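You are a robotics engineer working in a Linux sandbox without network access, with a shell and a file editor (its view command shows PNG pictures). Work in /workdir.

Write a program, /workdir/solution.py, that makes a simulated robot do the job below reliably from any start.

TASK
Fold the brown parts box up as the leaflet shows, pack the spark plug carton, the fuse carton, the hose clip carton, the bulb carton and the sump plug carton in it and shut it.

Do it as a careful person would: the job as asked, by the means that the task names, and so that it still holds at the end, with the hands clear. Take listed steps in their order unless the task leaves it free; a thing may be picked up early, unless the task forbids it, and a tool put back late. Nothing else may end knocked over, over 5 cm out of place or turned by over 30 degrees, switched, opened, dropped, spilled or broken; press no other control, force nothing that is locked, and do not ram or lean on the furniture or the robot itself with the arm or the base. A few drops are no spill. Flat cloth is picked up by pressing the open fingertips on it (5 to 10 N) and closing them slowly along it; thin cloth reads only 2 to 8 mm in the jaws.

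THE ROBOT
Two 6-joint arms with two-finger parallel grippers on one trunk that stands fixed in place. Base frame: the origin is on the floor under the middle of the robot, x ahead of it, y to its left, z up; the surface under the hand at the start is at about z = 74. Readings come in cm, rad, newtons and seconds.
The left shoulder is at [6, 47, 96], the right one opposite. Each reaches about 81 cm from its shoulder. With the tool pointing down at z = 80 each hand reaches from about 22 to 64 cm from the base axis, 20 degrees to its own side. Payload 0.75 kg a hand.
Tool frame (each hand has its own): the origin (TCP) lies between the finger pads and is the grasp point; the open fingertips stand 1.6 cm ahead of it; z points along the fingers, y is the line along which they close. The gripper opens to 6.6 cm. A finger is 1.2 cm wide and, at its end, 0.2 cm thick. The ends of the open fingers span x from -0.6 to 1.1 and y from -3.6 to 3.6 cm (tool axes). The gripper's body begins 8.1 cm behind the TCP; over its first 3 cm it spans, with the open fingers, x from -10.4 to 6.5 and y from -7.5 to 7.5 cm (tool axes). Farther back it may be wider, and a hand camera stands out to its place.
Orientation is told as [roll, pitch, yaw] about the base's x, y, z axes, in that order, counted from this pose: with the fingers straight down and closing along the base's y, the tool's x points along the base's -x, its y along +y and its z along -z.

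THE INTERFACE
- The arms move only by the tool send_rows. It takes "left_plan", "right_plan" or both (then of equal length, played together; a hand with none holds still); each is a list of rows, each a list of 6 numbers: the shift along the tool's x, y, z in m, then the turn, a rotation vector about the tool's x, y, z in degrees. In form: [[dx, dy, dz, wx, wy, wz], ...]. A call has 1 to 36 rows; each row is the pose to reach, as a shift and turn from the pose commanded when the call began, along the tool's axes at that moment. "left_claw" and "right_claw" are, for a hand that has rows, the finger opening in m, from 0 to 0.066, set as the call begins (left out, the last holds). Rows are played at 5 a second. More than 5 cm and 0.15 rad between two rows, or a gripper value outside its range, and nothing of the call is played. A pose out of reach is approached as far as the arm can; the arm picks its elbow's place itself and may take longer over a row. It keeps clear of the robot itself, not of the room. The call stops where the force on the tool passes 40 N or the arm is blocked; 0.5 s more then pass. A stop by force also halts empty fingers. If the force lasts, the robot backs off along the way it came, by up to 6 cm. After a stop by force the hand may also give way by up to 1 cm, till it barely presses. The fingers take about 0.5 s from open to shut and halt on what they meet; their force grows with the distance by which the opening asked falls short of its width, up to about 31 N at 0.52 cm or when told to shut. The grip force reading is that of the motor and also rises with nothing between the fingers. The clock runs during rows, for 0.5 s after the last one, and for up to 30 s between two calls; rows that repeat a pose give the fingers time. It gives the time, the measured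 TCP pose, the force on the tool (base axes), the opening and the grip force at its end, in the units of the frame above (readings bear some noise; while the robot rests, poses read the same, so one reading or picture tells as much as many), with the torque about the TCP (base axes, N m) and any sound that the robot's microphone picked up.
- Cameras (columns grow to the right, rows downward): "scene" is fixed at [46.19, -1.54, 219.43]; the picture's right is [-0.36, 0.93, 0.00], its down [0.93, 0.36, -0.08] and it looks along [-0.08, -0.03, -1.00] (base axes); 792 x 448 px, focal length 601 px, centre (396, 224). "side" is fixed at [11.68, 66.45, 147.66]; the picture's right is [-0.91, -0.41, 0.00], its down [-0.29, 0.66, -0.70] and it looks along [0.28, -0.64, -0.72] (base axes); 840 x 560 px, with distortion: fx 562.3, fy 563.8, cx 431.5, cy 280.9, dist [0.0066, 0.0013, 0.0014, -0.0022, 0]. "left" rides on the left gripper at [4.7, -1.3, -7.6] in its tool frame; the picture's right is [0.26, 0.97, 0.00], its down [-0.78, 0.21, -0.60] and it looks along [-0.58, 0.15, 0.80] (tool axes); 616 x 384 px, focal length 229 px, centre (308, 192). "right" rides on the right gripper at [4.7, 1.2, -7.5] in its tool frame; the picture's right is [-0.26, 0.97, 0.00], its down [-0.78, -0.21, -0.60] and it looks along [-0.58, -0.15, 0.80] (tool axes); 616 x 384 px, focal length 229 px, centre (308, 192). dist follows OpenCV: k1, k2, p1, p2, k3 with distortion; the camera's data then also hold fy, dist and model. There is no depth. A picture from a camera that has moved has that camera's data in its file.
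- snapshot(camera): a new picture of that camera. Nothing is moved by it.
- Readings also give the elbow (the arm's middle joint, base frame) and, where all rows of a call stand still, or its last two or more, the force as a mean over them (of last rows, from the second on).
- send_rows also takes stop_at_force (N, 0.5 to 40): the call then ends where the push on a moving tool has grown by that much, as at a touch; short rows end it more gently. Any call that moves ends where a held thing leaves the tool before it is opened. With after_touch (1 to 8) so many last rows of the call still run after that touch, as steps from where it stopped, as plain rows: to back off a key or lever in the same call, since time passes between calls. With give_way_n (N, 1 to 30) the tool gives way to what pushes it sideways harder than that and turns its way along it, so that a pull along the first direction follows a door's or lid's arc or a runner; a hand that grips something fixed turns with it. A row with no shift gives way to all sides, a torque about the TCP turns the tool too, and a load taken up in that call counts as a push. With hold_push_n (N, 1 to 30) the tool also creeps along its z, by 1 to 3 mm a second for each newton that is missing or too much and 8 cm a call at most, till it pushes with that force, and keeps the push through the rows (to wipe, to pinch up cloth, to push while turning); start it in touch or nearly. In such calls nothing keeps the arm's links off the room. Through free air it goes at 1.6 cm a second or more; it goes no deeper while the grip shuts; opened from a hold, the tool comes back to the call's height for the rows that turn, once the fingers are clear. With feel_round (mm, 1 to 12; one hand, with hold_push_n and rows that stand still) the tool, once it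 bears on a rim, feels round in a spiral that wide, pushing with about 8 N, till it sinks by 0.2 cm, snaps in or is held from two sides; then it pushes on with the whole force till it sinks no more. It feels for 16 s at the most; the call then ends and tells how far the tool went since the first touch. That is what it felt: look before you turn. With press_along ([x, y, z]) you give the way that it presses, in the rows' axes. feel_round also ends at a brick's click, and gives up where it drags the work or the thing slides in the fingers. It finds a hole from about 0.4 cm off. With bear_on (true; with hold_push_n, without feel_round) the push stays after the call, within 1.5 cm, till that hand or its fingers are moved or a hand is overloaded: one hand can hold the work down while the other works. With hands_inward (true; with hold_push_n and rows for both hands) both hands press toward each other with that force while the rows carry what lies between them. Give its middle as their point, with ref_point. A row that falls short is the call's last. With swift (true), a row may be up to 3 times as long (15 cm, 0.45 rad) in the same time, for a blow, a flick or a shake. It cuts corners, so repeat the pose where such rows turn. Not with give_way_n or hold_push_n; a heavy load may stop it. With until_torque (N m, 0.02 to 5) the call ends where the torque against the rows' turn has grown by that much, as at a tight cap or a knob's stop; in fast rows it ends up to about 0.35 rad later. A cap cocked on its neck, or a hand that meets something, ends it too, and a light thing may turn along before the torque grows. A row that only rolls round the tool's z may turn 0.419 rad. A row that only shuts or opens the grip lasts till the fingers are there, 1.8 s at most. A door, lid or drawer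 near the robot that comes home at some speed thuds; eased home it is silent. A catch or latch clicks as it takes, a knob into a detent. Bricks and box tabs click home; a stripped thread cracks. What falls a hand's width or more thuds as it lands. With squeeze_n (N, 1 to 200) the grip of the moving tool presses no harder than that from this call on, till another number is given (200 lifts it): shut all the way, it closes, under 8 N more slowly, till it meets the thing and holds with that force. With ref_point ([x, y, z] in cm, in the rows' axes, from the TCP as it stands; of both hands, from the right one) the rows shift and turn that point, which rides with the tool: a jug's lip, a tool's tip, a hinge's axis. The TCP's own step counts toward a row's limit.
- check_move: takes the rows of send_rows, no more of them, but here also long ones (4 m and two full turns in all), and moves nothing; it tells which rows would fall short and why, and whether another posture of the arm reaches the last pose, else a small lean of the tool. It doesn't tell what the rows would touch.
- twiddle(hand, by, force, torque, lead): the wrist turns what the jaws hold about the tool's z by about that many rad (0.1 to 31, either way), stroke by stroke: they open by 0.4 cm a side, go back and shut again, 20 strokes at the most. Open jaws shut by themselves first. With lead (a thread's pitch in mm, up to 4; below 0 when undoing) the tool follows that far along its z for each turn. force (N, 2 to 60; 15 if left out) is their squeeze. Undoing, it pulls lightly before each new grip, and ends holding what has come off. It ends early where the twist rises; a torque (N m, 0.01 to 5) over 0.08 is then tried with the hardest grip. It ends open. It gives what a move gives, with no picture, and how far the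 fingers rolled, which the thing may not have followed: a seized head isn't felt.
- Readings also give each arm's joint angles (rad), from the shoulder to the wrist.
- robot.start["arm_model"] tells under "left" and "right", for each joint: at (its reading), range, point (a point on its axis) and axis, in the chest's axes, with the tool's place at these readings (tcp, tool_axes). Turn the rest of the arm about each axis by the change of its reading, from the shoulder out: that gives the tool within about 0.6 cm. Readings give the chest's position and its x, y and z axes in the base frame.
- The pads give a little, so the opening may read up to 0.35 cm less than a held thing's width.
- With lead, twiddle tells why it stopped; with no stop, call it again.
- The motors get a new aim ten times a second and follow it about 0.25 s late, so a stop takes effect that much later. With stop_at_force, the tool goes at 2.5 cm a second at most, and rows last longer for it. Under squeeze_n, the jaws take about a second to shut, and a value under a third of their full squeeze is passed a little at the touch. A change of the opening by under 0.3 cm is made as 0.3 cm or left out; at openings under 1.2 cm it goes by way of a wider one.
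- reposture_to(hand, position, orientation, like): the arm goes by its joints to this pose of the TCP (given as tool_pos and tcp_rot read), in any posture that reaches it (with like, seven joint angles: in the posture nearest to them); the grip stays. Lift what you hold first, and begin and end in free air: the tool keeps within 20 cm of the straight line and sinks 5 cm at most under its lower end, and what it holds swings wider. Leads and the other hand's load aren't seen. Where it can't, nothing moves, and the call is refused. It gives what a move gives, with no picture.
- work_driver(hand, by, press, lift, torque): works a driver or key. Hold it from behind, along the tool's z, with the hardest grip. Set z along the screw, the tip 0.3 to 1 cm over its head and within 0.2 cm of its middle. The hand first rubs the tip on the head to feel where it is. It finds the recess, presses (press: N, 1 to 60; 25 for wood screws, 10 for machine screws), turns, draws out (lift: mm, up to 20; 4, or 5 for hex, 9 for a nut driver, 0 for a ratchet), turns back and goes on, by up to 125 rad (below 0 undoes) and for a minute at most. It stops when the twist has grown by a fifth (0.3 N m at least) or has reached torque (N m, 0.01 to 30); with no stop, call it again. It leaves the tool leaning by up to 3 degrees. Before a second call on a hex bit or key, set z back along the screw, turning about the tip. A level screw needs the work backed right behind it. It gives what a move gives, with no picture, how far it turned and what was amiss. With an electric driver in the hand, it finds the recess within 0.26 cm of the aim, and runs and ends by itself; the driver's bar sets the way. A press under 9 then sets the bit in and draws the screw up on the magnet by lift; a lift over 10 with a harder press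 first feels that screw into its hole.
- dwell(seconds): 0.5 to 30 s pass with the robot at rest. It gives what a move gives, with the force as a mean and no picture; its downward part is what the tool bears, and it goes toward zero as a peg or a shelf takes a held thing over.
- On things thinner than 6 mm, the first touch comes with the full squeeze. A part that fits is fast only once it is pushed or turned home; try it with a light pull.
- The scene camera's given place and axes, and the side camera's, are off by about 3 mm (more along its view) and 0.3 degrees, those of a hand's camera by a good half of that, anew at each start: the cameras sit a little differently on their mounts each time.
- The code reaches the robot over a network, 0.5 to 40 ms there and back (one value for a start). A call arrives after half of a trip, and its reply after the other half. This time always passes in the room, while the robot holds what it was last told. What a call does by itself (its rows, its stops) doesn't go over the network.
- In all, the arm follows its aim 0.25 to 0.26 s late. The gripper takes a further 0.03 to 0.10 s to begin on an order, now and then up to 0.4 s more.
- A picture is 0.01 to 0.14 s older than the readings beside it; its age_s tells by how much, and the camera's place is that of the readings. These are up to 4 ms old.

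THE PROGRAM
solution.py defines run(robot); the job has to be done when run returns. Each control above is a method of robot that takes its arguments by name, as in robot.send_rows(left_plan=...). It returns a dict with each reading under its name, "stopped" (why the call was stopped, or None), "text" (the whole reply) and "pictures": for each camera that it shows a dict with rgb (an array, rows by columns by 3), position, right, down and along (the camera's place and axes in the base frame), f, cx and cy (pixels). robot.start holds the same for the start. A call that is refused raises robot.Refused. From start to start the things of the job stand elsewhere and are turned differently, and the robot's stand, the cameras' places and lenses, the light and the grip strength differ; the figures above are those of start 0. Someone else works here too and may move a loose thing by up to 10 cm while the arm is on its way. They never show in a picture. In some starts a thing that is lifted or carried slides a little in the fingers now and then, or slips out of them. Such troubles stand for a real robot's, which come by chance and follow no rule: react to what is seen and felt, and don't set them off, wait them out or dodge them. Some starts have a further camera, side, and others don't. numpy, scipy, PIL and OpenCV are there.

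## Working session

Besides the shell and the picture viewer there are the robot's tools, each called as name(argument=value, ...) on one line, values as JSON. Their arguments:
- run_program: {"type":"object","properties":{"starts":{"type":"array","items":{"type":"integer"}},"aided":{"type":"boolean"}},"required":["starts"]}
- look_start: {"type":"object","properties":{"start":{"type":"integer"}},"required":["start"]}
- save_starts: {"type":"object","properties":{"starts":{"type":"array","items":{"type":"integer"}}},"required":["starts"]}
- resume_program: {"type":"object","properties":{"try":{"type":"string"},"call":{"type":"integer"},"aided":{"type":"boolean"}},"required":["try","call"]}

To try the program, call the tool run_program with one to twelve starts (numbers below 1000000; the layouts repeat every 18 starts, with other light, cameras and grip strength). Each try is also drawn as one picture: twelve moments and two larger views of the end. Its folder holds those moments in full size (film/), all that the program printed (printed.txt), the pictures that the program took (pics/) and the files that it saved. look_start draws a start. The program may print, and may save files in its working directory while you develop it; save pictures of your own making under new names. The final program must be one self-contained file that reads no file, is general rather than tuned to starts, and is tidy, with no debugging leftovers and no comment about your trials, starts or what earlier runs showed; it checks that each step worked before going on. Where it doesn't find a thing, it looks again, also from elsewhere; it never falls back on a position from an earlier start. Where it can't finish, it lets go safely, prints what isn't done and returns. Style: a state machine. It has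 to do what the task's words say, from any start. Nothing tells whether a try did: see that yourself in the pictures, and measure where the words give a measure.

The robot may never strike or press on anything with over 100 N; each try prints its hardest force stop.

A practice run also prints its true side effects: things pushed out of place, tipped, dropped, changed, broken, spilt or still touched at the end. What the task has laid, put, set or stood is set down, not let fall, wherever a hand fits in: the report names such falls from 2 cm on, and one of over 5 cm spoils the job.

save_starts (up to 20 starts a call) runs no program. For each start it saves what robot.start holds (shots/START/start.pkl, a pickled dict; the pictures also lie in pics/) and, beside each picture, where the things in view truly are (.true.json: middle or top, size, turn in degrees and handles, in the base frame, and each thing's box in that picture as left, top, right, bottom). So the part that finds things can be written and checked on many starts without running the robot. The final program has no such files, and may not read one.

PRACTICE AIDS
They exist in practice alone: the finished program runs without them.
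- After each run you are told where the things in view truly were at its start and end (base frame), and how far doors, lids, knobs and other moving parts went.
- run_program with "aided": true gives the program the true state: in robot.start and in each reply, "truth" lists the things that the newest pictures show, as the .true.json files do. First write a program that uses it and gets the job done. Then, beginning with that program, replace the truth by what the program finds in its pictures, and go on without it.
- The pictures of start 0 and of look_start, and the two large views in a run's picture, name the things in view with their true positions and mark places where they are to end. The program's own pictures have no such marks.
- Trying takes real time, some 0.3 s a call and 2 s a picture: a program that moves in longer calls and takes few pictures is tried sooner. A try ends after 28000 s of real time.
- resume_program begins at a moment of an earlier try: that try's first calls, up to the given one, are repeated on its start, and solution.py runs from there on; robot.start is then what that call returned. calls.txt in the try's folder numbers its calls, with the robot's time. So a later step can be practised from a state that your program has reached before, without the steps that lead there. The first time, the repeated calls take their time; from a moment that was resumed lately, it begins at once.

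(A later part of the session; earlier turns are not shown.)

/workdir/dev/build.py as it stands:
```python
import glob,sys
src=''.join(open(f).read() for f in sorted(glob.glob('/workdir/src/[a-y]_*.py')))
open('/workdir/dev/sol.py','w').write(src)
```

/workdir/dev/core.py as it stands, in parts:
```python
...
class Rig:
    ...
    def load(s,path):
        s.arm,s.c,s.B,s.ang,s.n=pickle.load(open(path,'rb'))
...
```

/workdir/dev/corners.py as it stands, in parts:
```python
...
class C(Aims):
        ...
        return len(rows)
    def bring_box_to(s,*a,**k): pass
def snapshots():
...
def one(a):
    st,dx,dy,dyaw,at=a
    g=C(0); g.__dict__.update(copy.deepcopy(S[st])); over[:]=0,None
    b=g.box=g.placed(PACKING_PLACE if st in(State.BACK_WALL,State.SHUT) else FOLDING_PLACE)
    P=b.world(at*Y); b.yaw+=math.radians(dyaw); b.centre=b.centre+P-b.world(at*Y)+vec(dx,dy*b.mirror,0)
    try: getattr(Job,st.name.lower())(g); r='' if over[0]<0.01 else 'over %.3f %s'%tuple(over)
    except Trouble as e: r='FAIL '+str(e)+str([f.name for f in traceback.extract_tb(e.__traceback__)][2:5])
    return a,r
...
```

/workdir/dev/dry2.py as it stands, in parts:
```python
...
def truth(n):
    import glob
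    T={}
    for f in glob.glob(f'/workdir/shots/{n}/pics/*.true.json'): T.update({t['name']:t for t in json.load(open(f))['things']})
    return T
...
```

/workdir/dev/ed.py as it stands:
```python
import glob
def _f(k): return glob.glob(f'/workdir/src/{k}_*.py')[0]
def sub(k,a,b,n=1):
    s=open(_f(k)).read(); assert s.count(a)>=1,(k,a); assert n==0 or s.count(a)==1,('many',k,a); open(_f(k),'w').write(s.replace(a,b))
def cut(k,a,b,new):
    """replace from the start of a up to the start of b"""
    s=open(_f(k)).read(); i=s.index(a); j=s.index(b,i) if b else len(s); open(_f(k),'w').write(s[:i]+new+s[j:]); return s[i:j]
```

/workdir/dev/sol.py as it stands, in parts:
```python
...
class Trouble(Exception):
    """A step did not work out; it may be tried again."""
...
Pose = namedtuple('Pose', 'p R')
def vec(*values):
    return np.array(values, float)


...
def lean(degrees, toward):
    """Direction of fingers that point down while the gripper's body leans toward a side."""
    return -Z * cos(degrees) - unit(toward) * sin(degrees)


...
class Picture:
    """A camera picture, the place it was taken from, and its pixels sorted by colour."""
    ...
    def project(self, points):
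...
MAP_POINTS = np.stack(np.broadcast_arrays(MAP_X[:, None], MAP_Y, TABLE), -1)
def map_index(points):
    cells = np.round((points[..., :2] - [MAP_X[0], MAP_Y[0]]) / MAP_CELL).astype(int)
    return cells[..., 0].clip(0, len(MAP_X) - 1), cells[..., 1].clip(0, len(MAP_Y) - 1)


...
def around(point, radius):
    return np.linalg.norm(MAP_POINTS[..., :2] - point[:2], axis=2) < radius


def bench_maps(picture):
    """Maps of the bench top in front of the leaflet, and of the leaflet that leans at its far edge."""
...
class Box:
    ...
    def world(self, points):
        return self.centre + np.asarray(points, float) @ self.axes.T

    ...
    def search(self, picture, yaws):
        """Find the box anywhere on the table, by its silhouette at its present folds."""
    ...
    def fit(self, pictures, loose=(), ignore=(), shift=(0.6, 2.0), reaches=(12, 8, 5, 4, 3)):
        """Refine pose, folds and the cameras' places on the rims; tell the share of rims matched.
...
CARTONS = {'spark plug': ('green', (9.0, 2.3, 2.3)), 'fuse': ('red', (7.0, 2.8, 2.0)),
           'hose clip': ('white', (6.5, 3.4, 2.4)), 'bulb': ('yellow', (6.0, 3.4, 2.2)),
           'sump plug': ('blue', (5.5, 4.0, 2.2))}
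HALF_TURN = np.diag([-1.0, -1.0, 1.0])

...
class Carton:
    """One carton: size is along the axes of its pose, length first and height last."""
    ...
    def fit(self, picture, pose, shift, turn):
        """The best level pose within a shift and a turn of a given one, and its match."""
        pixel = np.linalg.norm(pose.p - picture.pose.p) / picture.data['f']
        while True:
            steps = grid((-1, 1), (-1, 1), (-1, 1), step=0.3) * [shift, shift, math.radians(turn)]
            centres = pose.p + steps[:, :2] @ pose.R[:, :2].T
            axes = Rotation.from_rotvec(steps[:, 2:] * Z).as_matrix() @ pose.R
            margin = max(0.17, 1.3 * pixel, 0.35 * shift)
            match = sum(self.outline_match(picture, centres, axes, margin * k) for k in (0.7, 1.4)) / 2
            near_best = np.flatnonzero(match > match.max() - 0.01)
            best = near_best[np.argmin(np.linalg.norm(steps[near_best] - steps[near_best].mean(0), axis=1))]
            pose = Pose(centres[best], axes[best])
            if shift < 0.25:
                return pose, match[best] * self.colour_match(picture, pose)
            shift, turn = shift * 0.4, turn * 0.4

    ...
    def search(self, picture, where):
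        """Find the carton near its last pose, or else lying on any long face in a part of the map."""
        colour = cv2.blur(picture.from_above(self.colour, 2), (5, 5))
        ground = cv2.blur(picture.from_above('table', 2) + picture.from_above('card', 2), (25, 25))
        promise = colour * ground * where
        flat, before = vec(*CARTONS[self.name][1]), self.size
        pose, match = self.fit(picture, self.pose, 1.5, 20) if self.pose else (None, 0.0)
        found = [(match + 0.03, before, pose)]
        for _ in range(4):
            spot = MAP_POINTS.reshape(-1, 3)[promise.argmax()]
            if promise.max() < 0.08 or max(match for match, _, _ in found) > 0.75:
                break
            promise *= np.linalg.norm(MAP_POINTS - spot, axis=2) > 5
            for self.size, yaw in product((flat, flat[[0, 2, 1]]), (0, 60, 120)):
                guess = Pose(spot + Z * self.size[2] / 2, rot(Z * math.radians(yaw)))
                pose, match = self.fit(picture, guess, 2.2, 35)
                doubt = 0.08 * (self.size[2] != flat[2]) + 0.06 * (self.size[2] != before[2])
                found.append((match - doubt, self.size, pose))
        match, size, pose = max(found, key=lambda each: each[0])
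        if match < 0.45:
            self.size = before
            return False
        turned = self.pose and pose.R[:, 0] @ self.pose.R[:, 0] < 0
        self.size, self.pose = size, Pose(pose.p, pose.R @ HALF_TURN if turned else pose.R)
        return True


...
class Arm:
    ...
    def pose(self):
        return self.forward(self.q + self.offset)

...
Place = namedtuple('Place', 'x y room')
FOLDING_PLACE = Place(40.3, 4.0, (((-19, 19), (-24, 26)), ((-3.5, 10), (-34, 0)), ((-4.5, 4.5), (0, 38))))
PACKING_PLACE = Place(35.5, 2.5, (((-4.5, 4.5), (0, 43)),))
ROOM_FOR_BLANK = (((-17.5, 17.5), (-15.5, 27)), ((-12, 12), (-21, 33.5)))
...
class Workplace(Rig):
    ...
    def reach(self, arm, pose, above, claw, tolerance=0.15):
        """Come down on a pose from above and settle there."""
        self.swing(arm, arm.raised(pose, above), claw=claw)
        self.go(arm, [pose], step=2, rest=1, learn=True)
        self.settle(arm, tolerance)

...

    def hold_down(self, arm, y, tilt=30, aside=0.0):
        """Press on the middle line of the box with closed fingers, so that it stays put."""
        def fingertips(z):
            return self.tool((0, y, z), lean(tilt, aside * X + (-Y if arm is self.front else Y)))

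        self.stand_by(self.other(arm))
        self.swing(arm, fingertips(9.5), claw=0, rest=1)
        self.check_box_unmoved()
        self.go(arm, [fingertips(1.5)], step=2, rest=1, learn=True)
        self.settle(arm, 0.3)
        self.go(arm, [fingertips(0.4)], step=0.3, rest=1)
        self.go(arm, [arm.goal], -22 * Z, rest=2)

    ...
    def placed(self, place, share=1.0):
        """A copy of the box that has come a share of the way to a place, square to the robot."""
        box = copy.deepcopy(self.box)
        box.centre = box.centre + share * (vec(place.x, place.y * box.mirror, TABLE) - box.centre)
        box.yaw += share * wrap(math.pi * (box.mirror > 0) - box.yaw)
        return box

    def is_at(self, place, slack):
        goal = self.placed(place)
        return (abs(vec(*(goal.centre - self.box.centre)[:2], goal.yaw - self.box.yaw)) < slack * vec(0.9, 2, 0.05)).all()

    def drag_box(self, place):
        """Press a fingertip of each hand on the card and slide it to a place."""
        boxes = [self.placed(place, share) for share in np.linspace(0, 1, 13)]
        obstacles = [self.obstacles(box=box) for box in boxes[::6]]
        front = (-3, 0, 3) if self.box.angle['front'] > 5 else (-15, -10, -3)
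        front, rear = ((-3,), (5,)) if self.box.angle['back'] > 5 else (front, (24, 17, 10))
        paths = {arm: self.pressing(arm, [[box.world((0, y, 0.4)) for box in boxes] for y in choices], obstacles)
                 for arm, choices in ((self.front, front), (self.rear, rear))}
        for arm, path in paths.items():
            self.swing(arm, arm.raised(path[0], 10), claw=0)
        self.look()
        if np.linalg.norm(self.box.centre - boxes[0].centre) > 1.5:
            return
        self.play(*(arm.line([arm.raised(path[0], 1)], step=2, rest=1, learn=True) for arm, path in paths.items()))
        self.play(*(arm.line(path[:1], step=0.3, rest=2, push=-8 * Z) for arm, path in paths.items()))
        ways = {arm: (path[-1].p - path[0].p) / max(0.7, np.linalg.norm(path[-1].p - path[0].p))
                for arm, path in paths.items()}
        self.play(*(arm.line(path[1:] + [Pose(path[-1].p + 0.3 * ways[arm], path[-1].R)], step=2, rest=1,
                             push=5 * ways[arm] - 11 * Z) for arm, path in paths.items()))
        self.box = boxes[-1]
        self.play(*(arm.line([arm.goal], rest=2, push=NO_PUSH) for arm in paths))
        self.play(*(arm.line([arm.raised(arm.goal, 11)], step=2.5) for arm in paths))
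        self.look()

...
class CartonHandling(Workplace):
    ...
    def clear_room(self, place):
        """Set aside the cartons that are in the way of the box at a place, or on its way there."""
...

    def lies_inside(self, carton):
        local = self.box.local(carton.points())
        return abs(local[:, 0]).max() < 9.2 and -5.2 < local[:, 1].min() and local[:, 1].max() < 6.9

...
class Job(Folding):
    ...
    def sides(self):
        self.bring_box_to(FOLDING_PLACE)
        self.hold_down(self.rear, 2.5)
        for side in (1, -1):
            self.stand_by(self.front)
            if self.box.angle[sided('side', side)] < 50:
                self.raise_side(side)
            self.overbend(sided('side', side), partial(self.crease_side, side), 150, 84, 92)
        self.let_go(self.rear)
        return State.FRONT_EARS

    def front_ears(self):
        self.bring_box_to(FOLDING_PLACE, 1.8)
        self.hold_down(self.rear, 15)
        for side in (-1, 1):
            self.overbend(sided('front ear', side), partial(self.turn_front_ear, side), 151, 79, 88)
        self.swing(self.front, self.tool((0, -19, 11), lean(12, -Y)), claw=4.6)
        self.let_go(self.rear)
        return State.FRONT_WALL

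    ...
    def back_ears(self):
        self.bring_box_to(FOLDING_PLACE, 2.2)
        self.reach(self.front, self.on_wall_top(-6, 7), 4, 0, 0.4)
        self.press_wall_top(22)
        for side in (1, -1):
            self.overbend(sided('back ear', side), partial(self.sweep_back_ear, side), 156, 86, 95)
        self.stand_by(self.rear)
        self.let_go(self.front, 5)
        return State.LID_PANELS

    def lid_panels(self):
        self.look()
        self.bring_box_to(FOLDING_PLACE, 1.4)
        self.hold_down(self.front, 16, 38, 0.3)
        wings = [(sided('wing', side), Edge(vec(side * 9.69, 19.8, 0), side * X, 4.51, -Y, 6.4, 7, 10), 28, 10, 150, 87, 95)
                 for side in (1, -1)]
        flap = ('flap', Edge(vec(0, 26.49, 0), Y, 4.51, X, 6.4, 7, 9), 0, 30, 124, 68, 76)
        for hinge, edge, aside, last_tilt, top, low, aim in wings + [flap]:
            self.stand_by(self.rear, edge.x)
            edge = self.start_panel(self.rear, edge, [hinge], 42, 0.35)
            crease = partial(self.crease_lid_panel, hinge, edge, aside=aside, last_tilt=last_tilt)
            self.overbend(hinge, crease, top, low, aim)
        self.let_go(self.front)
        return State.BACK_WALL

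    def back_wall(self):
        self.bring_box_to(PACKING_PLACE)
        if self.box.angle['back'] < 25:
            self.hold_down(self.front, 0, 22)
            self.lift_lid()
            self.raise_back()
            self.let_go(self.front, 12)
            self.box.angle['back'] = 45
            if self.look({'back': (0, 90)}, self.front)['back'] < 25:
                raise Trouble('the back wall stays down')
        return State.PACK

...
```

```bash
cd /workdir/dev; python - <<'E'
from ed import *
sub('d','FOLDING_PLACE = Place(40.3, 4.0,','FOLDING_PLACE = Place(40.3, 3.7,')
cut('d','    def is_at(self','    def drag_box(','''    def is_at(self, place, slack, y):
        """Whether the box is square, and its middle line at some y near enough to where it should be."""
        goal = self.placed(place)
        off = goal.world(y * Y) - self.box.world(y * Y)
        return (abs(vec(*off[:2], math.degrees(goal.yaw - self.box.yaw))) < slack * vec(1.0, 1.1, 3.0)).all()

''')
cut('e','    def bring_box_to(','    def lies_inside(','''    def bring_box_to(self, place, slack=1.0, y=0.0):
        """Clear the way and slide the box until the part that is worked on, at some y, is in reach."""
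        for _ in range(4):
            self.clear_room(place)
            if self.is_at(place, slack, y):
                return
            self.drag_box(place)
        if not self.is_at(place, 2 * slack, y):
            raise Trouble('the box does not slide to its place')

''')
sub('g','self.bring_box_to(FOLDING_PLACE, 1.8)','self.bring_box_to(FOLDING_PLACE)',0)
sub('g','self.bring_box_to(FOLDING_PLACE, 2.2)','self.bring_box_to(FOLDING_PLACE, 1.6)')
sub('g','self.bring_box_to(FOLDING_PLACE, 1.4)','self.bring_box_to(FOLDING_PLACE, y=19.8)')
sub('g','self.bring_box_to(PACKING_PLACE)','self.bring_box_to(PACKING_PLACE, 1.2)')
E
python build.py;python corners.py SIDES,1,1.1,3,0 FRONT_EARS,1,1.1,3,0 FRONT_WALL,1,1.1,3,0 BACK_EARS,1.6,1.76,4.8,0 LID_PANELS,1,1.1,3,19.8 BACK_WALL,1.2,1.3,3.6,0;  python dry2.py 0 0 1 2 3 4 5 6 7 8 > a.txt & python dry2.py 0 9 10 11 12 13 14 15 16 17 > b.txt; wait; cat a.txt b.txt | grep -v "front_wall\|folded" | cut -c1-260
```

```text
FRONT_WALL (1.0, 1.1, 3.0) FAIL the right arm cannot reach [47.0, 10.0, 76.0]['latch_front', 'go', 'plan']
start 0
   lid_panels t 125 apart 0.1 low 2.6 plat 1.9 leaf 55.6 q1 1.07 cart 5.9 
        apart lid_panels:1842 overbend:1772 crease_lid_panel:1617 row 10/11
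  t 973 calls 520 pics 117 cpu 21 ['spark plug:l:0.0', 'fuse:l:0.2', 'hose clip:l:0.1', 'bulb:r:0.4', 'spark plug:l:1.5', 'fuse:l:2.3', 'hose clip:l:1.0', 'bulb:r:1.3', 'sump plug:r:1.4']
start 1
   sides t 261 apart 3.6 low 3.4 plat 1.9 leaf 60.2 q1 0.96 cart 1.5 
        leaf sides:1787 bring_box_to:1302 clear_room:1296 set_aside:1254 transfer:1188 row 3/5
   lid_panels t 125 apart 0.1 low 2.6 plat 1.9 leaf 55.6 q1 1.07 cart 3.7 
        apart lid_panels:1842 overbend:1772 crease_lid_panel:1617 row 10/11
  t 983 calls 520 pics 117 cpu 18 ['fuse:l:0.7', 'hose clip:l:0.3', 'bulb:r:0.2', 'sump plug:r:0.4', 'spark plug:l:1.9', 'fuse:l:2.3', 'hose clip:l:1.1', 'bulb:r:1.1', 'sump plug:r:1.5']
start 2
   lid_panels t 125 apart 0.1 low 2.6 plat 1.9 leaf 55.6 q1 1.07 cart 3.7 
        apart lid_panels:1842 overbend:1772 crease_lid_panel:1617 row 10/11
  t 912 calls 463 pics 111 cpu 11 ['sump plug:r:0.1', 'spark plug:l:1.6', 'fuse:l:2.3', 'hose clip:l:1.0', 'bulb:r:1.3', 'sump plug:r:1.4']
start 3
   lid_panels t 125 apart 0.1 low 2.6 plat 1.9 leaf 55.6 q1 1.07 cart 5.8 
        apart lid_panels:1842 overbend:1772 crease_lid_panel:1617 row 10/11
  t 989 calls 520 pics 117 cpu 16 ['spark plug:l:0.3', 'fuse:l:0.2', 'hose clip:l:0.2', 'bulb:r:0.2', 'spark plug:l:1.5', 'fuse:l:2.2', 'hose clip:l:1.0', 'bulb:r:1.1', 'sump plug:r:1.4']
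start 4
   sides t 201 apart 3.6 low 3.4 plat 1.9 leaf 61.7 q1 0.98 cart 3.4 
        leaf sides:1787 bring_box_to:1302 clear_room:1296 set_aside:1254 transfer:1188 row 3/5
   lid_panels t 125 apart 0.1 low 2.6 plat 1.9 leaf 55.6 q1 1.07 cart 5.5 
        apart lid_panels:1842 overbend:1772 crease_lid_panel:1617 row 10/11
   pack t 164 apart 24.0 low 9.2 plat 1.2 leaf 60.4 q1 1.07 cart 4.9 
        plat pack:1861 pack_carton:1325 set_aside:1255 slide:1280 row 3/4
  t 933 calls 490 pics 115 cpu 20 ['spark plug:l:0.2', 'hose clip:l:0.7', 'spark plug:l:1.7', 'fuse:l:2.2', 'hose clip:l:1.0', 'SLIDE bulb', 'bulb:r:1.2', 'sump plug:r:1.5']
start 5
   lid_panels t 125 apart 0.1 low 2.6 plat 1.9 leaf 55.6 q1 1.07 cart 3.7 
        apart lid_panels:1842 overbend:1772 crease_lid_panel:1617 row 10/11
  t 953 calls 501 pics 115 cpu 19 ['spark plug:l:0.1', 'fuse:l:0.2', 'sump plug:r:0.3', 'spark plug:l:1.5', 'fuse:l:2.3', 'hose clip:l:2.1', 'bulb:r:1.3', 'sump plug:r:1.5']
start 6
   lid_panels t 125 apart 0.1 low 2.6 plat 1.9 leaf 55.6 q1 1.07 cart 99.0 
        apart lid_panels:1842 overbend:1772 crease_lid_panel:1617 row 10/11
  t 954 calls 499 pics 115 cpu 17 ['spark plug:l:0.6', 'fuse:l:0.2', 'hose clip:l:0.2', 'spark plug:l:1.5', 'fuse:l:2.2', 'hose clip:l:1.0', 'bulb:r:1.1', 'sump plug:r:1.7']
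start 7
   lid_panels t 125 apart 0.1 low 2.6 plat 1.9 leaf 55.6 q1 1.07 cart 5.9 
        apart lid_panels:1842 overbend:1772 crease_lid_panel:1617 row 10/11
  t 947 calls 500 pics 115 cpu 19 ['fuse:l:0.4', 'bulb:r:0.1', 'sump plug:r:0.2', 'spark plug:l:4.6', 'fuse:l:3.0', 'hose clip:l:1.4', 'bulb:r:1.1', 'sump plug:r:1.5']
start 8
   lid_panels t 125 apart 0.1 low 2.6 plat 1.9 leaf 55.6 q1 1.07 cart 3.7 
        apart lid_panels:1842 overbend:1772 crease_lid_panel:1617 row 10/11
  t 928 calls 482 pics 113 cpu 14 ['hose clip:l:0.2', 'sump plug:r:0.2', 'spark plug:l:1.6', 'fuse:l:2.2', 'hose clip:l:1.0', 'bulb:r:1.2', 'sump plug:r:1.4']
start 9
   lid_panels t 125 apart 0.1 low 2.6 plat 1.9 leaf 55.6 q1 1.07 cart 3.7 
        apart lid_panels:1842 overbend:1772 crease_lid_panel:1617 row 10/11
  t 931 calls 482 pics 113 cpu 17 ['hose clip:l:0.1', 'bulb:r:0.3', 'spark plug:l:1.5', 'fuse:l:2.4', 'hose clip:l:1.0', 'bulb:r:1.1', 'sump plug:r:2.8']
start 10
   lid_panels t 125 apart 0.1 low 2.6 plat 1.9 leaf 55.6 q1 1.07 cart 8.5 
        apart lid_panels:1842 overbend:1772 crease_lid_panel:1617 row 10/11
  t 904 calls 461 pics 111 cpu 15 ['spark plug:l:0.4', 'spark plug:l:1.7', 'fuse:l:4.0', 'hose clip:l:1.1', 'bulb:r:2.6', 'sump plug:r:1.4']
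start 11
   sides t 257 apart 3.6 low 3.4 plat 1.9 leaf 60.8 q1 0.96 cart 3.1 
        leaf sides:1787 bring_box_to:1302 clear_room:1296 set_aside:1254 transfer:1188 row 3/5
   lid_panels t 125 apart 0.1 low 2.6 plat 1.9 leaf 55.6 q1 1.07 cart 5.8 
        apart lid_panels:1842 overbend:1772 crease_lid_panel:1617 row 10/11
  t 1016 calls 541 pics 119 cpu 17 ['spark plug:l:0.2', 'fuse:l:0.6', 'hose clip:l:0.4', 'sump plug:r:0.1', 'bulb:r:0.4', 'spark plug:l:1.5', 'fuse:l:2.2', 'hose clip:l:1.1', 'bulb:r:1.3', 'sump plug:r:1.4']
start 12
   sides t 232 apart 3.6 low 3.4 plat 1.9 leaf 61.5 q1 1.04 cart 3.0 
        leaf sides:1787 bring_box_to:1302 clear_room:1296 set_aside:1254 transfer:1188 row 3/5
   lid_panels t 125 apart 0.1 low 2.6 plat 1.9 leaf 55.6 q1 1.07 cart 3.8 
        apart lid_panels:1842 overbend:1772 crease_lid_panel:1617 row 10/11
  t 991 calls 522 pics 117 cpu 19 ['fuse:l:0.4', 'hose clip:l:0.7', 'bulb:r:0.4', 'sump plug:r:0.1', 'spark plug:l:1.6', 'fuse:l:2.4', 'hose clip:l:1.0', 'bulb:r:1.3', 'sump plug:r:1.4']
start 13
   sides t 228 apart 3.6 low 3.4 plat 0.9 leaf 59.1 q1 0.96 cart 3.1 
        plat sides:1787 bring_box_to:1302 clear_room:1296 set_aside:1255 slide:1282 row 0/13
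   lid_panels t 125 apart 0.1 low 2.6 plat 1.9 leaf 55.6 q1 1.07 cart 8.8 
        apart lid_panels:1842 overbend:1772 crease_lid_panel:1617 row 10/11
  t 974 calls 520 pics 121 cpu 21 ['fuse:l:0.1', 'SLIDE hose clip', 'SLIDE hose clip', 'hose clip:l:0.3', 'SLIDE spark plug', 'SLIDE spark plug', 'spark plug:l:2.1', 'fuse:l:2.2', 'hose clip:l:1.1', 'bulb:r:1.3', 'sump plug:r:1.4']
start 14
   lid_panels t 125 apart 0.1 low 2.6 plat 1.9 leaf 55.6 q1 1.07 cart 6.5 
        apart lid_panels:1842 overbend:1772 crease_lid_panel:1617 row 10/11
  t 982 calls 520 pics 117 cpu 13 ['spark plug:l:0.3', 'fuse:l:0.2', 'hose clip:l:0.3', 'bulb:r:0.2', 'spark plug:l:1.6', 'fuse:l:2.3', 'hose clip:l:1.1', 'bulb:r:1.1', 'sump plug:r:1.4']
start 15
   lid_panels t 125 apart 0.1 low 2.6 plat 1.9 leaf 55.6 q1 1.07 cart 6.7 
        apart lid_panels:1842 overbend:1772 crease_lid_panel:1617 row 10/11
  t 966 calls 501 pics 115 cpu 15 ['spark plug:l:0.2', 'fuse:l:0.4', 'bulb:r:0.4', 'spark plug:l:1.5', 'fuse:l:2.2', 'hose clip:l:1.1', 'bulb:r:1.1', 'sump plug:r:1.4']
start 16
   lid_panels t 125 apart 0.1 low 2.6 plat 1.9 leaf 55.6 q1 1.07 cart 3.8 
        apart lid_panels:1842 overbend:1772 crease_lid_panel:1617 row 10/11
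  t 991 calls 522 pics 117 cpu 18 ['spark plug:l:0.2', 'fuse:l:1.2', 'sump plug:r:0.1', 'bulb:r:0.3', 'spark plug:l:1.5', 'fuse:l:2.2', 'hose clip:l:1.2', 'bulb:r:1.3', 'sump plug:r:1.4']
start 17
   lid_panels t 125 apart 0.1 low 2.6 plat 1.9 leaf 55.6 q1 1.07 cart 3.6 
        apart lid_panels:1842 overbend:1772 crease_lid_panel:1617 row 10/11
  t 965 calls 500 pics 115 cpu 19 ['spark plug:l:0.1', 'fuse:l:0.2', 'hose clip:l:0.3', 'spark plug:l:4.6', 'fuse:l:2.8', 'hose clip:l:1.1', 'bulb:r:2.1', 'sump plug:r:1.5']
```

```bash
cd /workdir/dev; sed -n 1188p sol.py; python - <<'E'
from ed import *
sub('d','FOLDING_PLACE = Place(40.3, 3.7,','FOLDING_PLACE = Place(40.3, 3.6,')
sub('g','self.bring_box_to(FOLDING_PLACE, y=19.8)','self.bring_box_to(LID_PLACE, y=19.8)')
sub('d','PACKING_PLACE = Place(','LID_PLACE = FOLDING_PLACE._replace(y=4.1)\nPACKING_PLACE = Place(')
sub('g','self.hold_down(self.front, 16, 38, 0.3)','self.hold_down(self.front, 16, 38, 0.1)')
E
sed -i 's/else FOLDING_PLACE)/else LID_PLACE if st is State.LID_PANELS else FOLDING_PLACE)/' corners.py
python build.py;python corners.py FRONT_EARS,1,1.1,3,0 FRONT_WALL,1,1.1,3,0 LID_PANELS,1,1.1,3,19.8;  python dry2.py 1 2 | cut -c1-200
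```

```text
        self.go(arm, [pick], step=0.7, rest=1)
FRONT_WALL (1.0, 1.1, 3.0) FAIL the right arm cannot reach [47.0, 10.0, 76.0]['latch_front', 'go', 'plan']
LID_PANELS (1.0, -1.1, -3.0) over 0.058 (1, ['pry', 'press'])
start 2
   survey t 62 apart 99.0 low 9.1 plat 11.3 leaf 39.8 q1 0.74 cart 99.0
   sides t 156 apart 3.6 low 3.4 plat 1.9 leaf 59.1 q1 0.96 cart 2.1
   front_ears t 68 apart 5.5 low 4.3 plat 6.8 leaf 49.5 q1 1.06 cart 99.0
   front_wall t 112 apart 1.8 low 1.5 plat 6.0 leaf 49.9 q1 1.14 cart 6.6 
        low front_wall:1814 latch_front:1577 row 1/4
   back_ears t 62 apart 9.0 low 4.9 plat 2.7 leaf 55.0 q1 0.98 cart 99.0
   lid_panels t 125 apart 1.1 low 2.6 plat 1.9 leaf 55.6 q1 1.12 cart 3.7 
        apart lid_panels:1843 overbend:1773 crease_lid_panel:1618 row 10/11
   back_wall t 103 apart 2.9 low 3.3 plat 6.8 leaf 40.7 q1 0.92 cart 4.7
   pack t 151 apart 24.0 low 9.2 plat 2.0 leaf 56.1 q1 1.07 cart 3.4
   shut t 74 apart 2.8 low 4.9 plat 10.0 leaf 38.8 q1 0.81 cart 99.0
The box is folded, packed and shut.
  t 912 calls 463 pics 111 cpu 16 ['sump plug:r:0.1', 'spark plug:l:1.6', 'fuse:l:2.3', 'hose clip:l:1.0', 'bulb:r:1.3', 'sump plug:r:1.4']
```

```bash
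cd /workdir/dev; python - <<'E'
from ed import *
sub('g','self.hold_down(self.front, 16, 38, 0.1)','self.hold_down(self.front, 15.5, 38)')
sub('d','def hold_down(self, arm, y, tilt=30, aside=0.0):','def hold_down(self, arm, y, tilt=30):')
sub('d','lean(tilt, aside * X + (-Y if arm is self.front else Y)))','lean(tilt, -Y if arm is self.front else Y))')
sub('d','FOLDING_PLACE._replace(y=4.1)','FOLDING_PLACE._replace(y=4.2)')
E
python build.py;python corners.py LID_PANELS,1,1.1,3,19.8;  python dry2.py 1 2 | grep -A1 lid_p| cut -c1-200
cat > t_scene.py <<'E'
from dry2 import *
import glob
from multiprocessing import Pool
def one(n):
    st=pickle.load(open(f'/workdir/shots/{n}/start.pkl','rb')); T=truth(n); o=[]
    bench,_=bench_maps(Picture(st['pictures']['scene']))
    for cam in ('scene','side'):
        if cam not in st['pictures']: continue
        p=Picture(st['pictures'][cam])
        for name in CARTONS:
            c=Carton(name); ok=c.search(p,bench); t=T.get(name+' carton')
            if t is None: continue
            if ok:
                e=np.linalg.norm((c.pose.p-t['centre'])[:2]); a=(math.degrees(math.atan2(c.pose.R[1,0],c.pose.R[0,0]))-t['yaw']+90)%180-90
                m=c.fit(p,c.pose,0.2,2)[1]
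                o.append((n,cam,name,e,a,m,c.size[2]!=CARTONS[name][1][2]))
            else: o.append((n,cam,name,None,None,None,None))
    return o
if __name__=='__main__':
    ns=sorted(int(x.split('/')[-1]) for x in glob.glob('/workdir/shots/*'))
    R=sum(Pool(2).map(one,ns),[]); print(ns)
    for cam in ('scene','side'):
        r=[x for x in R if x[1]==cam]; ok=np.array([x[3:6] for x in r if x[3] is not None]); print(cam,len(r),len(ok),np.percentile(abs(ok),[2,50,90,100],axis=0).round(2).T.tolist())
        for x in r:
            if cam=='scene' and x[3] is None or x[3] is not None and (x[3]>1.3 or abs(x[4])>12 or x[6]): print('  ',x)
E
python t_scene.py
```

```text
LID_PANELS (1.0, -1.1, -3.0) FAIL the left arm cannot reach [42.0, -11.0, 76.0]['hold_down', 'go', 'plan']
LID_PANELS (1.0, -1.1, 3.0) over 0.011 (1, ['pry', 'press'])
   lid_panels t 125 apart 1.8 low 2.7 plat 1.9 leaf 55.6 q1 1.13 cart 3.7
   back_wall t 103 apart 2.9 low 3.3 plat 6.8 leaf 40.7 q1 0.93 cart 4.7
[0, 1, 2, 3, 4, 5, 6, 7, 8, 9, 10, 11, 12, 13, 14, 15, 16, 17]
scene 90 79 [[0.16, 0.59, 1.62, 76.39], [0.1, 1.88, 8.53, 88.88], [0.46, 0.8, 0.95, 0.98]]
   (0, 'scene', 'spark plug', None, None, None, None)
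   (2, 'scene', 'fuse', None, None, None, None)
   (3, 'scene', 'spark plug', None, None, None, None)
   (4, 'scene', 'hose clip', np.float64(0.8229017432687836), -0.480000000000004, np.float64(0.7163318452380952), np.True_)
   (5, 'scene', 'hose clip', np.float64(51.78784092855171), -39.24000000000004, np.float64(0.6299758184523809), np.False_)
   (5, 'scene', 'sump plug', None, None, None, None)
   (6, 'scene', 'hose clip', np.float64(34.00335951128807), 3.759999999999991, np.float64(0.45854259672619047), np.False_)
   (7, 'scene', 'fuse', None, None, None, None)
   (7, 'scene', 'sump plug', None, None, None, None)
   (8, 'scene', 'spark plug', None, None, None, None)
   (8, 'scene', 'hose clip', np.float64(59.922406594730354), -37.879999999999995, np.float64(0.5112420944940477), np.False_)
   (10, 'scene', 'spark plug', None, None, None, None)
   (10, 'scene', 'fuse', np.float64(3.013026199156085), 88.88, np.float64(0.6775902566455658), np.False_)
   (11, 'scene', 'hose clip', np.float64(62.491443928325246), -83.24000000000001, np.float64(0.6468563988095237), np.False_)
   (12, 'scene', 'spark plug', None, None, None, None)
   (12, 'scene', 'fuse', None, None, None, None)
   (12, 'scene', 'hose clip', np.float64(43.003222087201685), -65.92000000000002, np.float64(0.7333054315476191), np.False_)
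   (13, 'scene', 'spark plug', None, None, None, None)
   (13, 'scene', 'hose clip', np.float64(68.93848975609518), 8.279999999999973, np.float64(0.5352608816964286), np.False_)
   (15, 'scene', 'hose clip', np.float64(76.38509968776499), 31.52000000000001, np.float64(0.6256742931547619), np.False_)
side 90 75 [[0.12, 0.49, 1.17, 27.88], [0.1, 1.48, 6.85, 19.88], [0.47, 0.83, 0.96, 1.0]]
   (4, 'side', 'hose clip', np.float64(1.2449313202320345), -12.480000000000018, np.float64(0.6569790102571079), np.False_)
   (12, 'side', 'sump plug', np.float64(1.4192774097326877), 3.8799999999999955, np.float64(0.6264764694940476), np.False_)
   (13, 'side', 'sump plug', np.float64(0.19149574476036263), 12.279999999999973, np.float64(0.7225051153273809), np.False_)
   (16, 'side', 'hose clip', np.float64(27.881869320576502), -19.879999999999995, np.float64(0.49937220982142855), np.False_)
   (17, 'side', 'spark plug', np.float64(3.4351665175906647), 4.920000000000002, np.float64(0.5229986281622023), np.False_)
```

```bash
cd /workdir/dev; cat > t_scene2.py <<'E'
from devjob import *
from multiprocessing import Pool
def one(r):
    f=open(r+'/log.pkl','rb'); L=[]
    while len(L)<22:
        L.append(pickle.load(f))
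    S=[l for l in L if l['cam']=='scene' and l['tag']=='survey']
    bench,_=bench_maps(Picture(S[0]['pic'])); l=S[-1]; p=Picture(l['pic'],Pose(*l['pose'])); o=[]
    for name in CARTONS:
        c=Carton(name); ok=c.search(p,bench); t=l['T'].get(name+' carton')
        d=Carton(name); bad=d.search(p,bench&~around(vec(*t['centre']),8)); mb=d.fit(p,d.pose,0.2,2)[1] if bad else 0
        if bad and np.linalg.norm(d.pose.p-t['centre'])<3: mb=0
        if ok:
            e=np.linalg.norm((c.pose.p-t['centre'])[:2]); a=(math.degrees(math.atan2(c.pose.R[1,0],c.pose.R[0,0]))-t['yaw']+90)%180-90
            o.append((r[14:],name,e,a,c.fit(p,c.pose,0.2,2)[1],mb,c.size[2]!=CARTONS[name][1][2],d.pose and d.pose.p))
        else: o.append((r[14:],name,None,None,None,mb,None,t['centre']))
    return o
if __name__=='__main__':
    R=sum(Pool(2).map(one,sorted(glob.glob('/workdir/runs/06[57]_start*'))),[])
    ok=np.array([x[2:6] for x in R if x[2] is not None]); print(len(R),len(ok),np.percentile(abs(ok),[0,5,50,90,100],axis=0).round(2).T.tolist())
    for x in R:
        if x[2] is None or x[2]>1.2 or abs(x[3])>10 or x[6] or x[5]>0 or x[4]<0.7: print(*[round(float(v),2) if isinstance(v,(float,np.floating)) else v for v in x])
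E
python t_scene2.py
```

```text
110 106 [[0.09, 0.18, 0.53, 0.96, 80.33], [0.08, 0.12, 1.12, 4.12, 66.8], [0.46, 0.52, 0.87, 0.96, 0.98], [0.0, 0.0, 0.0, 0.63, 0.75]]
065_start0 spark plug 0.88 -4.88 0.49 0 False None
065_start0 hose clip 1.01 -0.52 0.81 0.75 False [65.64 -6.99 75.2 ]
065_start1 spark plug 0.28 1.92 0.6 0 False None
065_start1 hose clip 67.79 64.96 0.71 0.71 False [ 72.48 -26.09  75.2 ]
065_start2 spark plug 0.44 0.48 0.6 0 False None
065_start2 hose clip 0.56 -0.88 0.8 0.71 False [71.79 -8.31 75.2 ]
065_start3 spark plug 0.32 -1.08 0.65 0 False None
065_start3 hose clip 0.27 -2.52 0.75 0.63 False [ 63.93 -32.01  75.2 ]
065_start4 spark plug None None None 0 None [38.2, 27.9, 75.1]
065_start4 hose clip 22.42 18.88 0.62 0.62 False [79.51  9.72 75.2 ]
065_start5 spark plug 0.34 2.88 0.51 0 False None
065_start5 hose clip 0.4 -1.88 0.85 0.62 False [ 63.91 -13.7   75.2 ]
065_start6 spark plug 0.47 7.44 0.46 0 False None
065_start6 hose clip 0.34 -1.52 0.61 0.56 False [ 70.08 -20.4   75.2 ]
065_start6 sump plug 0.82 -5.12 0.59 0 False None
065_start7 spark plug 0.65 0.16 0.58 0 False None
065_start7 hose clip 0.67 0.56 0.89 0.66 False [ 70.79 -17.16  75.2 ]
065_start8 spark plug 0.65 1.16 0.52 0 False None
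065_start8 hose clip 0.59 -0.12 0.63 0.55 False [ 64.76 -15.94  75.2 ]
065_start9 spark plug 0.24 -2.52 0.51 0 False None
065_start9 hose clip 0.92 -0.56 0.61 0.53 False [ 67.21 -11.53  75.2 ]
067_start10 spark plug None None None 0 None [31.6, 30.9, 75.1]
067_start10 hose clip 0.59 4.48 0.75 0.66 False [ 69.3 -15.2  75.2]
067_start11 hose clip 0.81 -1.56 0.92 0.66 False [ 63.08 -30.37  75.2 ]
067_start12 spark plug None None None 0 None [38.8, 42.1, 75.1]
067_start12 hose clip 43.44 -66.8 0.73 0.73 False [ 72.59 -15.99  75.2 ]
067_start13 spark plug None None None 0 None [63.8, 8.3, 75.1]
067_start13 hose clip 80.33 61.24 0.61 0.61 False [ 60.97 -41.24  75.2 ]
067_start14 hose clip 0.94 1.72 0.88 0.63 False [ 80.58 -46.54  75.2 ]
067_start15 hose clip 0.45 -0.88 0.73 0.63 False [ 68.43 -23.85  75.2 ]
067_start16 hose clip 0.48 -1.48 0.8 0.63 False [ 70.95 -18.71  75.2 ]
067_start17 hose clip 0.22 1.12 0.93 0.52 False [70.36  4.54 75.2 ]
067_start3 spark plug 0.43 -1.08 0.65 0 False None
067_start3 hose clip 0.33 -2.52 0.75 0.63 False [ 63.99 -32.05  75.2 ]
067_start6 spark plug 0.67 11.12 0.46 0 False None
067_start6 hose clip 0.25 -0.88 0.61 0.5 False [64.25 16.53 75.2 ]
067_start6 sump plug 0.98 -5.68 0.59 0 False None
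067_start7 spark plug 0.61 0.32 0.59 0 False None
067_start7 hose clip 0.63 0.88 0.88 0.66 False [ 70.83 -17.07  75.2 ]
067_start8 spark plug 0.5 1.16 0.52 0 False None
067_start8 hose clip 0.5 -0.52 0.63 0.57 False [ 64.58 -15.94  75.2 ]
```

```bash
cd /workdir/dev; cat > t_b.py <<'E'
from devjob import *
ims=[]
for r in ('065_start1','067_start12'):
    f=open(f'/workdir/runs/{r}/log.pkl','rb'); L=[pickle.load(f) for _ in range(22)]
    S=[l for l in L if l['cam']=='scene' and l['tag']=='survey']; print([l['n'] for l in S])
    p=Picture(S[0]['pic']); bench,leaf=bench_maps(p)
    im=cv2.remap(S[0]['pic']['rgb'],p.project(MAP_POINTS).astype(np.float32),None,cv2.INTER_LINEAR)[:,:,::-1].copy()
    o=im.copy(); o[~bench]//=3; o[leaf,2]=160
    ims.append(cv2.resize(np.hstack([im,o]),None,fx=2.2,fy=2.2))
cv2.imwrite('v.png',np.vstack(ims))
E
python t_b.py
```

```text
[3, 4, 33, 34]
[3, 4, 33, 34]
```

View /workdir/dev/v.png

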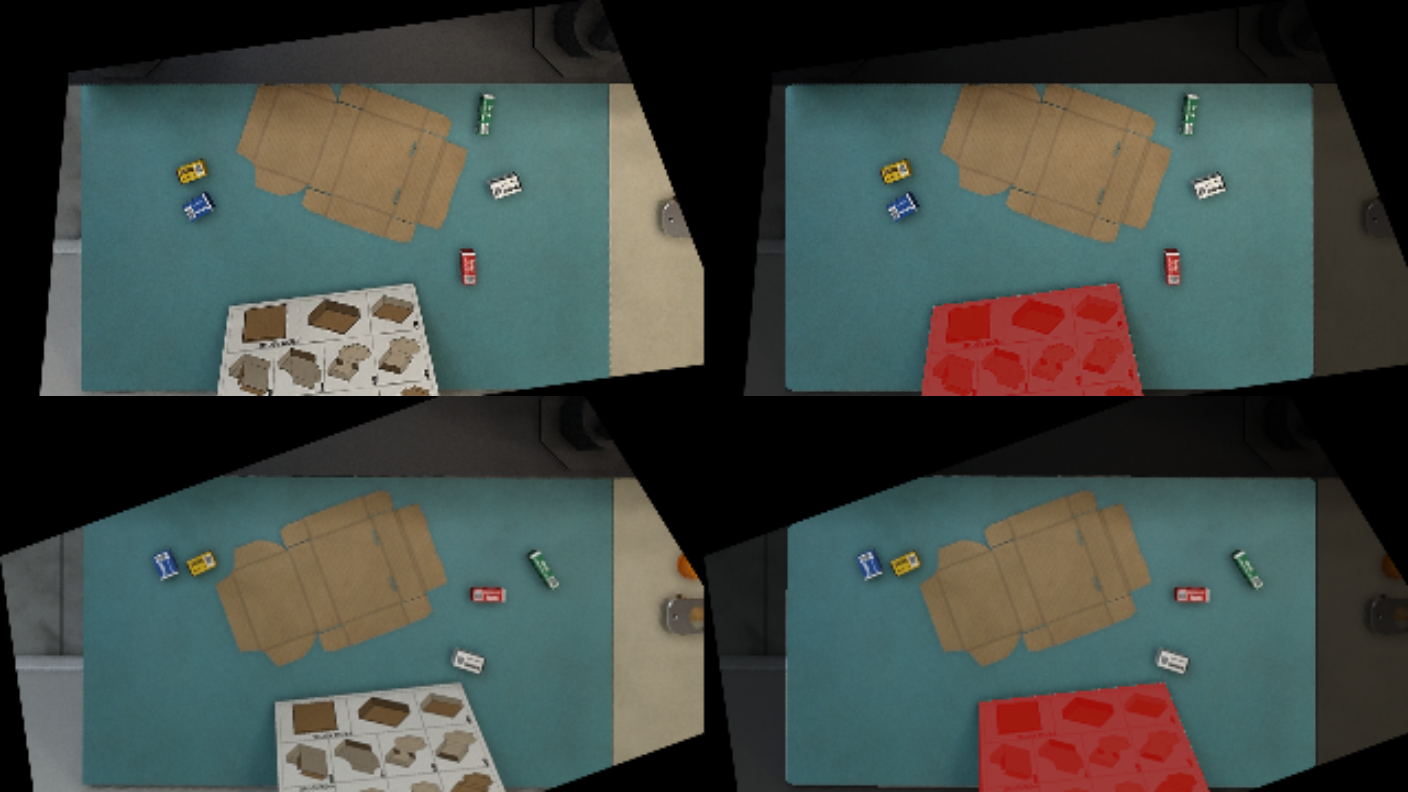

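```bash
cd /workdir/dev; python - <<'E'
from ed import *
sub('b','found.append((match - doubt, self.size, pose))','found.append((match * where[map_index(pose.p)] - doubt, self.size, pose))')
sub('b','max(0.17, 1.3 * pixel, 0.35 * shift)','max(0.17, MF * pixel, 0.35 * shift)')
sub('b','HALF_TURN = np','import os\nMF=float(os.environ["MF"])\nHALF_TURN = np')
E
python build.py; for m in 1.7 2.1; do MF=$m python t_scene2.py; done
```

```text
110 106 [[0.1, 0.17, 0.53, 0.96, 1.21], [0.12, 0.12, 1.06, 3.28, 8.88], [0.47, 0.57, 0.94, 0.99, 1.0], [0.0, 0.0, 0.0, 0.0, 0.71]]
065_start0 spark plug 1.08 -2.8 0.51 0 False None
065_start1 spark plug 0.31 3.68 0.65 0 False None
065_start1 hose clip 0.16 -0.48 0.7 0 False None
065_start3 spark plug 0.29 0.2 0.65 0 False None
065_start4 spark plug None None None 0 None [38.2, 27.9, 75.1]
065_start4 hose clip 1.21 -1.12 0.84 0 True None
065_start5 spark plug 0.33 2.08 0.57 0 False None
065_start6 spark plug 0.61 8.88 0.54 0 False None
065_start6 sump plug 0.81 -6.08 0.62 0 False None
065_start7 spark plug 0.66 1.04 0.6 0 False None
065_start8 spark plug 0.64 0.52 0.57 0 False None
065_start9 spark plug 0.22 -2.52 0.52 0 False None
065_start9 hose clip 0.82 -0.56 0.68 0 False None
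067_start10 spark plug None None None 0 None [31.6, 30.9, 75.1]
067_start12 spark plug None None None 0 None [38.8, 42.1, 75.1]
067_start13 spark plug 0.56 -6.92 0.47 0 False None
067_start13 hose clip None None None 0 None [21.8, 28.9, 75.2]
067_start14 hose clip 0.96 1.72 0.96 0.71 False [ 80.51 -46.38  75.2 ]
067_start3 spark plug 0.36 0.68 0.65 0 False None
067_start6 spark plug 0.52 8.88 0.54 0 False None
067_start6 sump plug 1.02 -5.92 0.62 0 False None
067_start7 spark plug 0.62 1.52 0.61 0 False None
067_start8 spark plug 0.52 0.52 0.56 0 False None
110 107 [[0.12, 0.18, 0.52, 0.95, 1.19], [0.08, 0.12, 1.32, 4.18, 10.48], [0.49, 0.59, 0.98, 1.0, 1.0], [0.0, 0.0, 0.0, 0.0, 0.75]]
065_start0 spark plug 1.14 -2.48 0.56 0 False None
065_start1 spark plug 0.35 3.84 0.68 0 False None
065_start3 spark plug 0.26 -1.72 0.62 0 False None
065_start4 spark plug None None None 0 None [38.2, 27.9, 75.1]
065_start4 hose clip 1.19 -0.48 0.91 0 True None
065_start5 spark plug 0.28 1.76 0.59 0 False None
065_start6 spark plug 0.66 10.16 0.6 0 False None
065_start6 sump plug 0.87 -5.92 0.64 0 False None
065_start7 spark plug 0.67 8.72 0.63 0 False None
065_start8 spark plug 0.54 0.52 0.59 0 False None
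065_start9 spark plug 0.2 -4.76 0.52 0 False None
067_start10 spark plug None None None 0 None [31.6, 30.9, 75.1]
067_start12 spark plug 0.54 6.88 0.51 0 False None
067_start13 spark plug 0.67 -6.76 0.49 0 False None
067_start13 hose clip None None None 0 None [21.8, 28.9, 75.2]
067_start14 hose clip 0.94 2.12 0.99 0.75 False [ 80.53 -46.3   75.2 ]
067_start3 spark plug 0.36 -1.72 0.62 0 False None
067_start6 spark plug 0.57 10.48 0.6 0 False None
067_start6 sump plug 1.04 -6.16 0.64 0 False None
067_start7 spark plug 0.63 8.72 0.63 0 False None
067_start8 spark plug 0.38 -0.12 0.59 0 False None
```

```bash
cd /workdir/dev; cat > t_b.py <<'E'
from devjob import *
ims=[]
for r,name in (('065_start4','spark plug'),('067_start10','spark plug'),('067_start13','spark plug'),('065_start6','sump plug'),('067_start13','hose clip'),('065_start4','hose clip')):
    f=open(f'/workdir/runs/{r}/log.pkl','rb'); L=[pickle.load(f) for _ in range(22)]
    l=[l for l in L if l['cam']=='scene' and l['tag']=='survey'][-1]
    p=Picture(l['pic'],Pose(*l['pose'])); x,y=p.project(vec(*l['T'][name+' carton']['centre'])).astype(int); s=np.s_[y-28:y+28,x-28:x+28]
    col=[l['pic']['rgb'][s][:,:,::-1]]+[(np.stack([p.mask[k][s] for k in ks],-1)*255).astype(np.uint8) for ks in (('table','green','card'),('ground','clear','white'))]
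    ims.append(cv2.resize(np.vstack(col),None,fx=4,fy=4,interpolation=0))
cv2.imwrite('v.png',np.hstack(ims))
E
MF=2 python t_b.py
```

```text
(no output)
```

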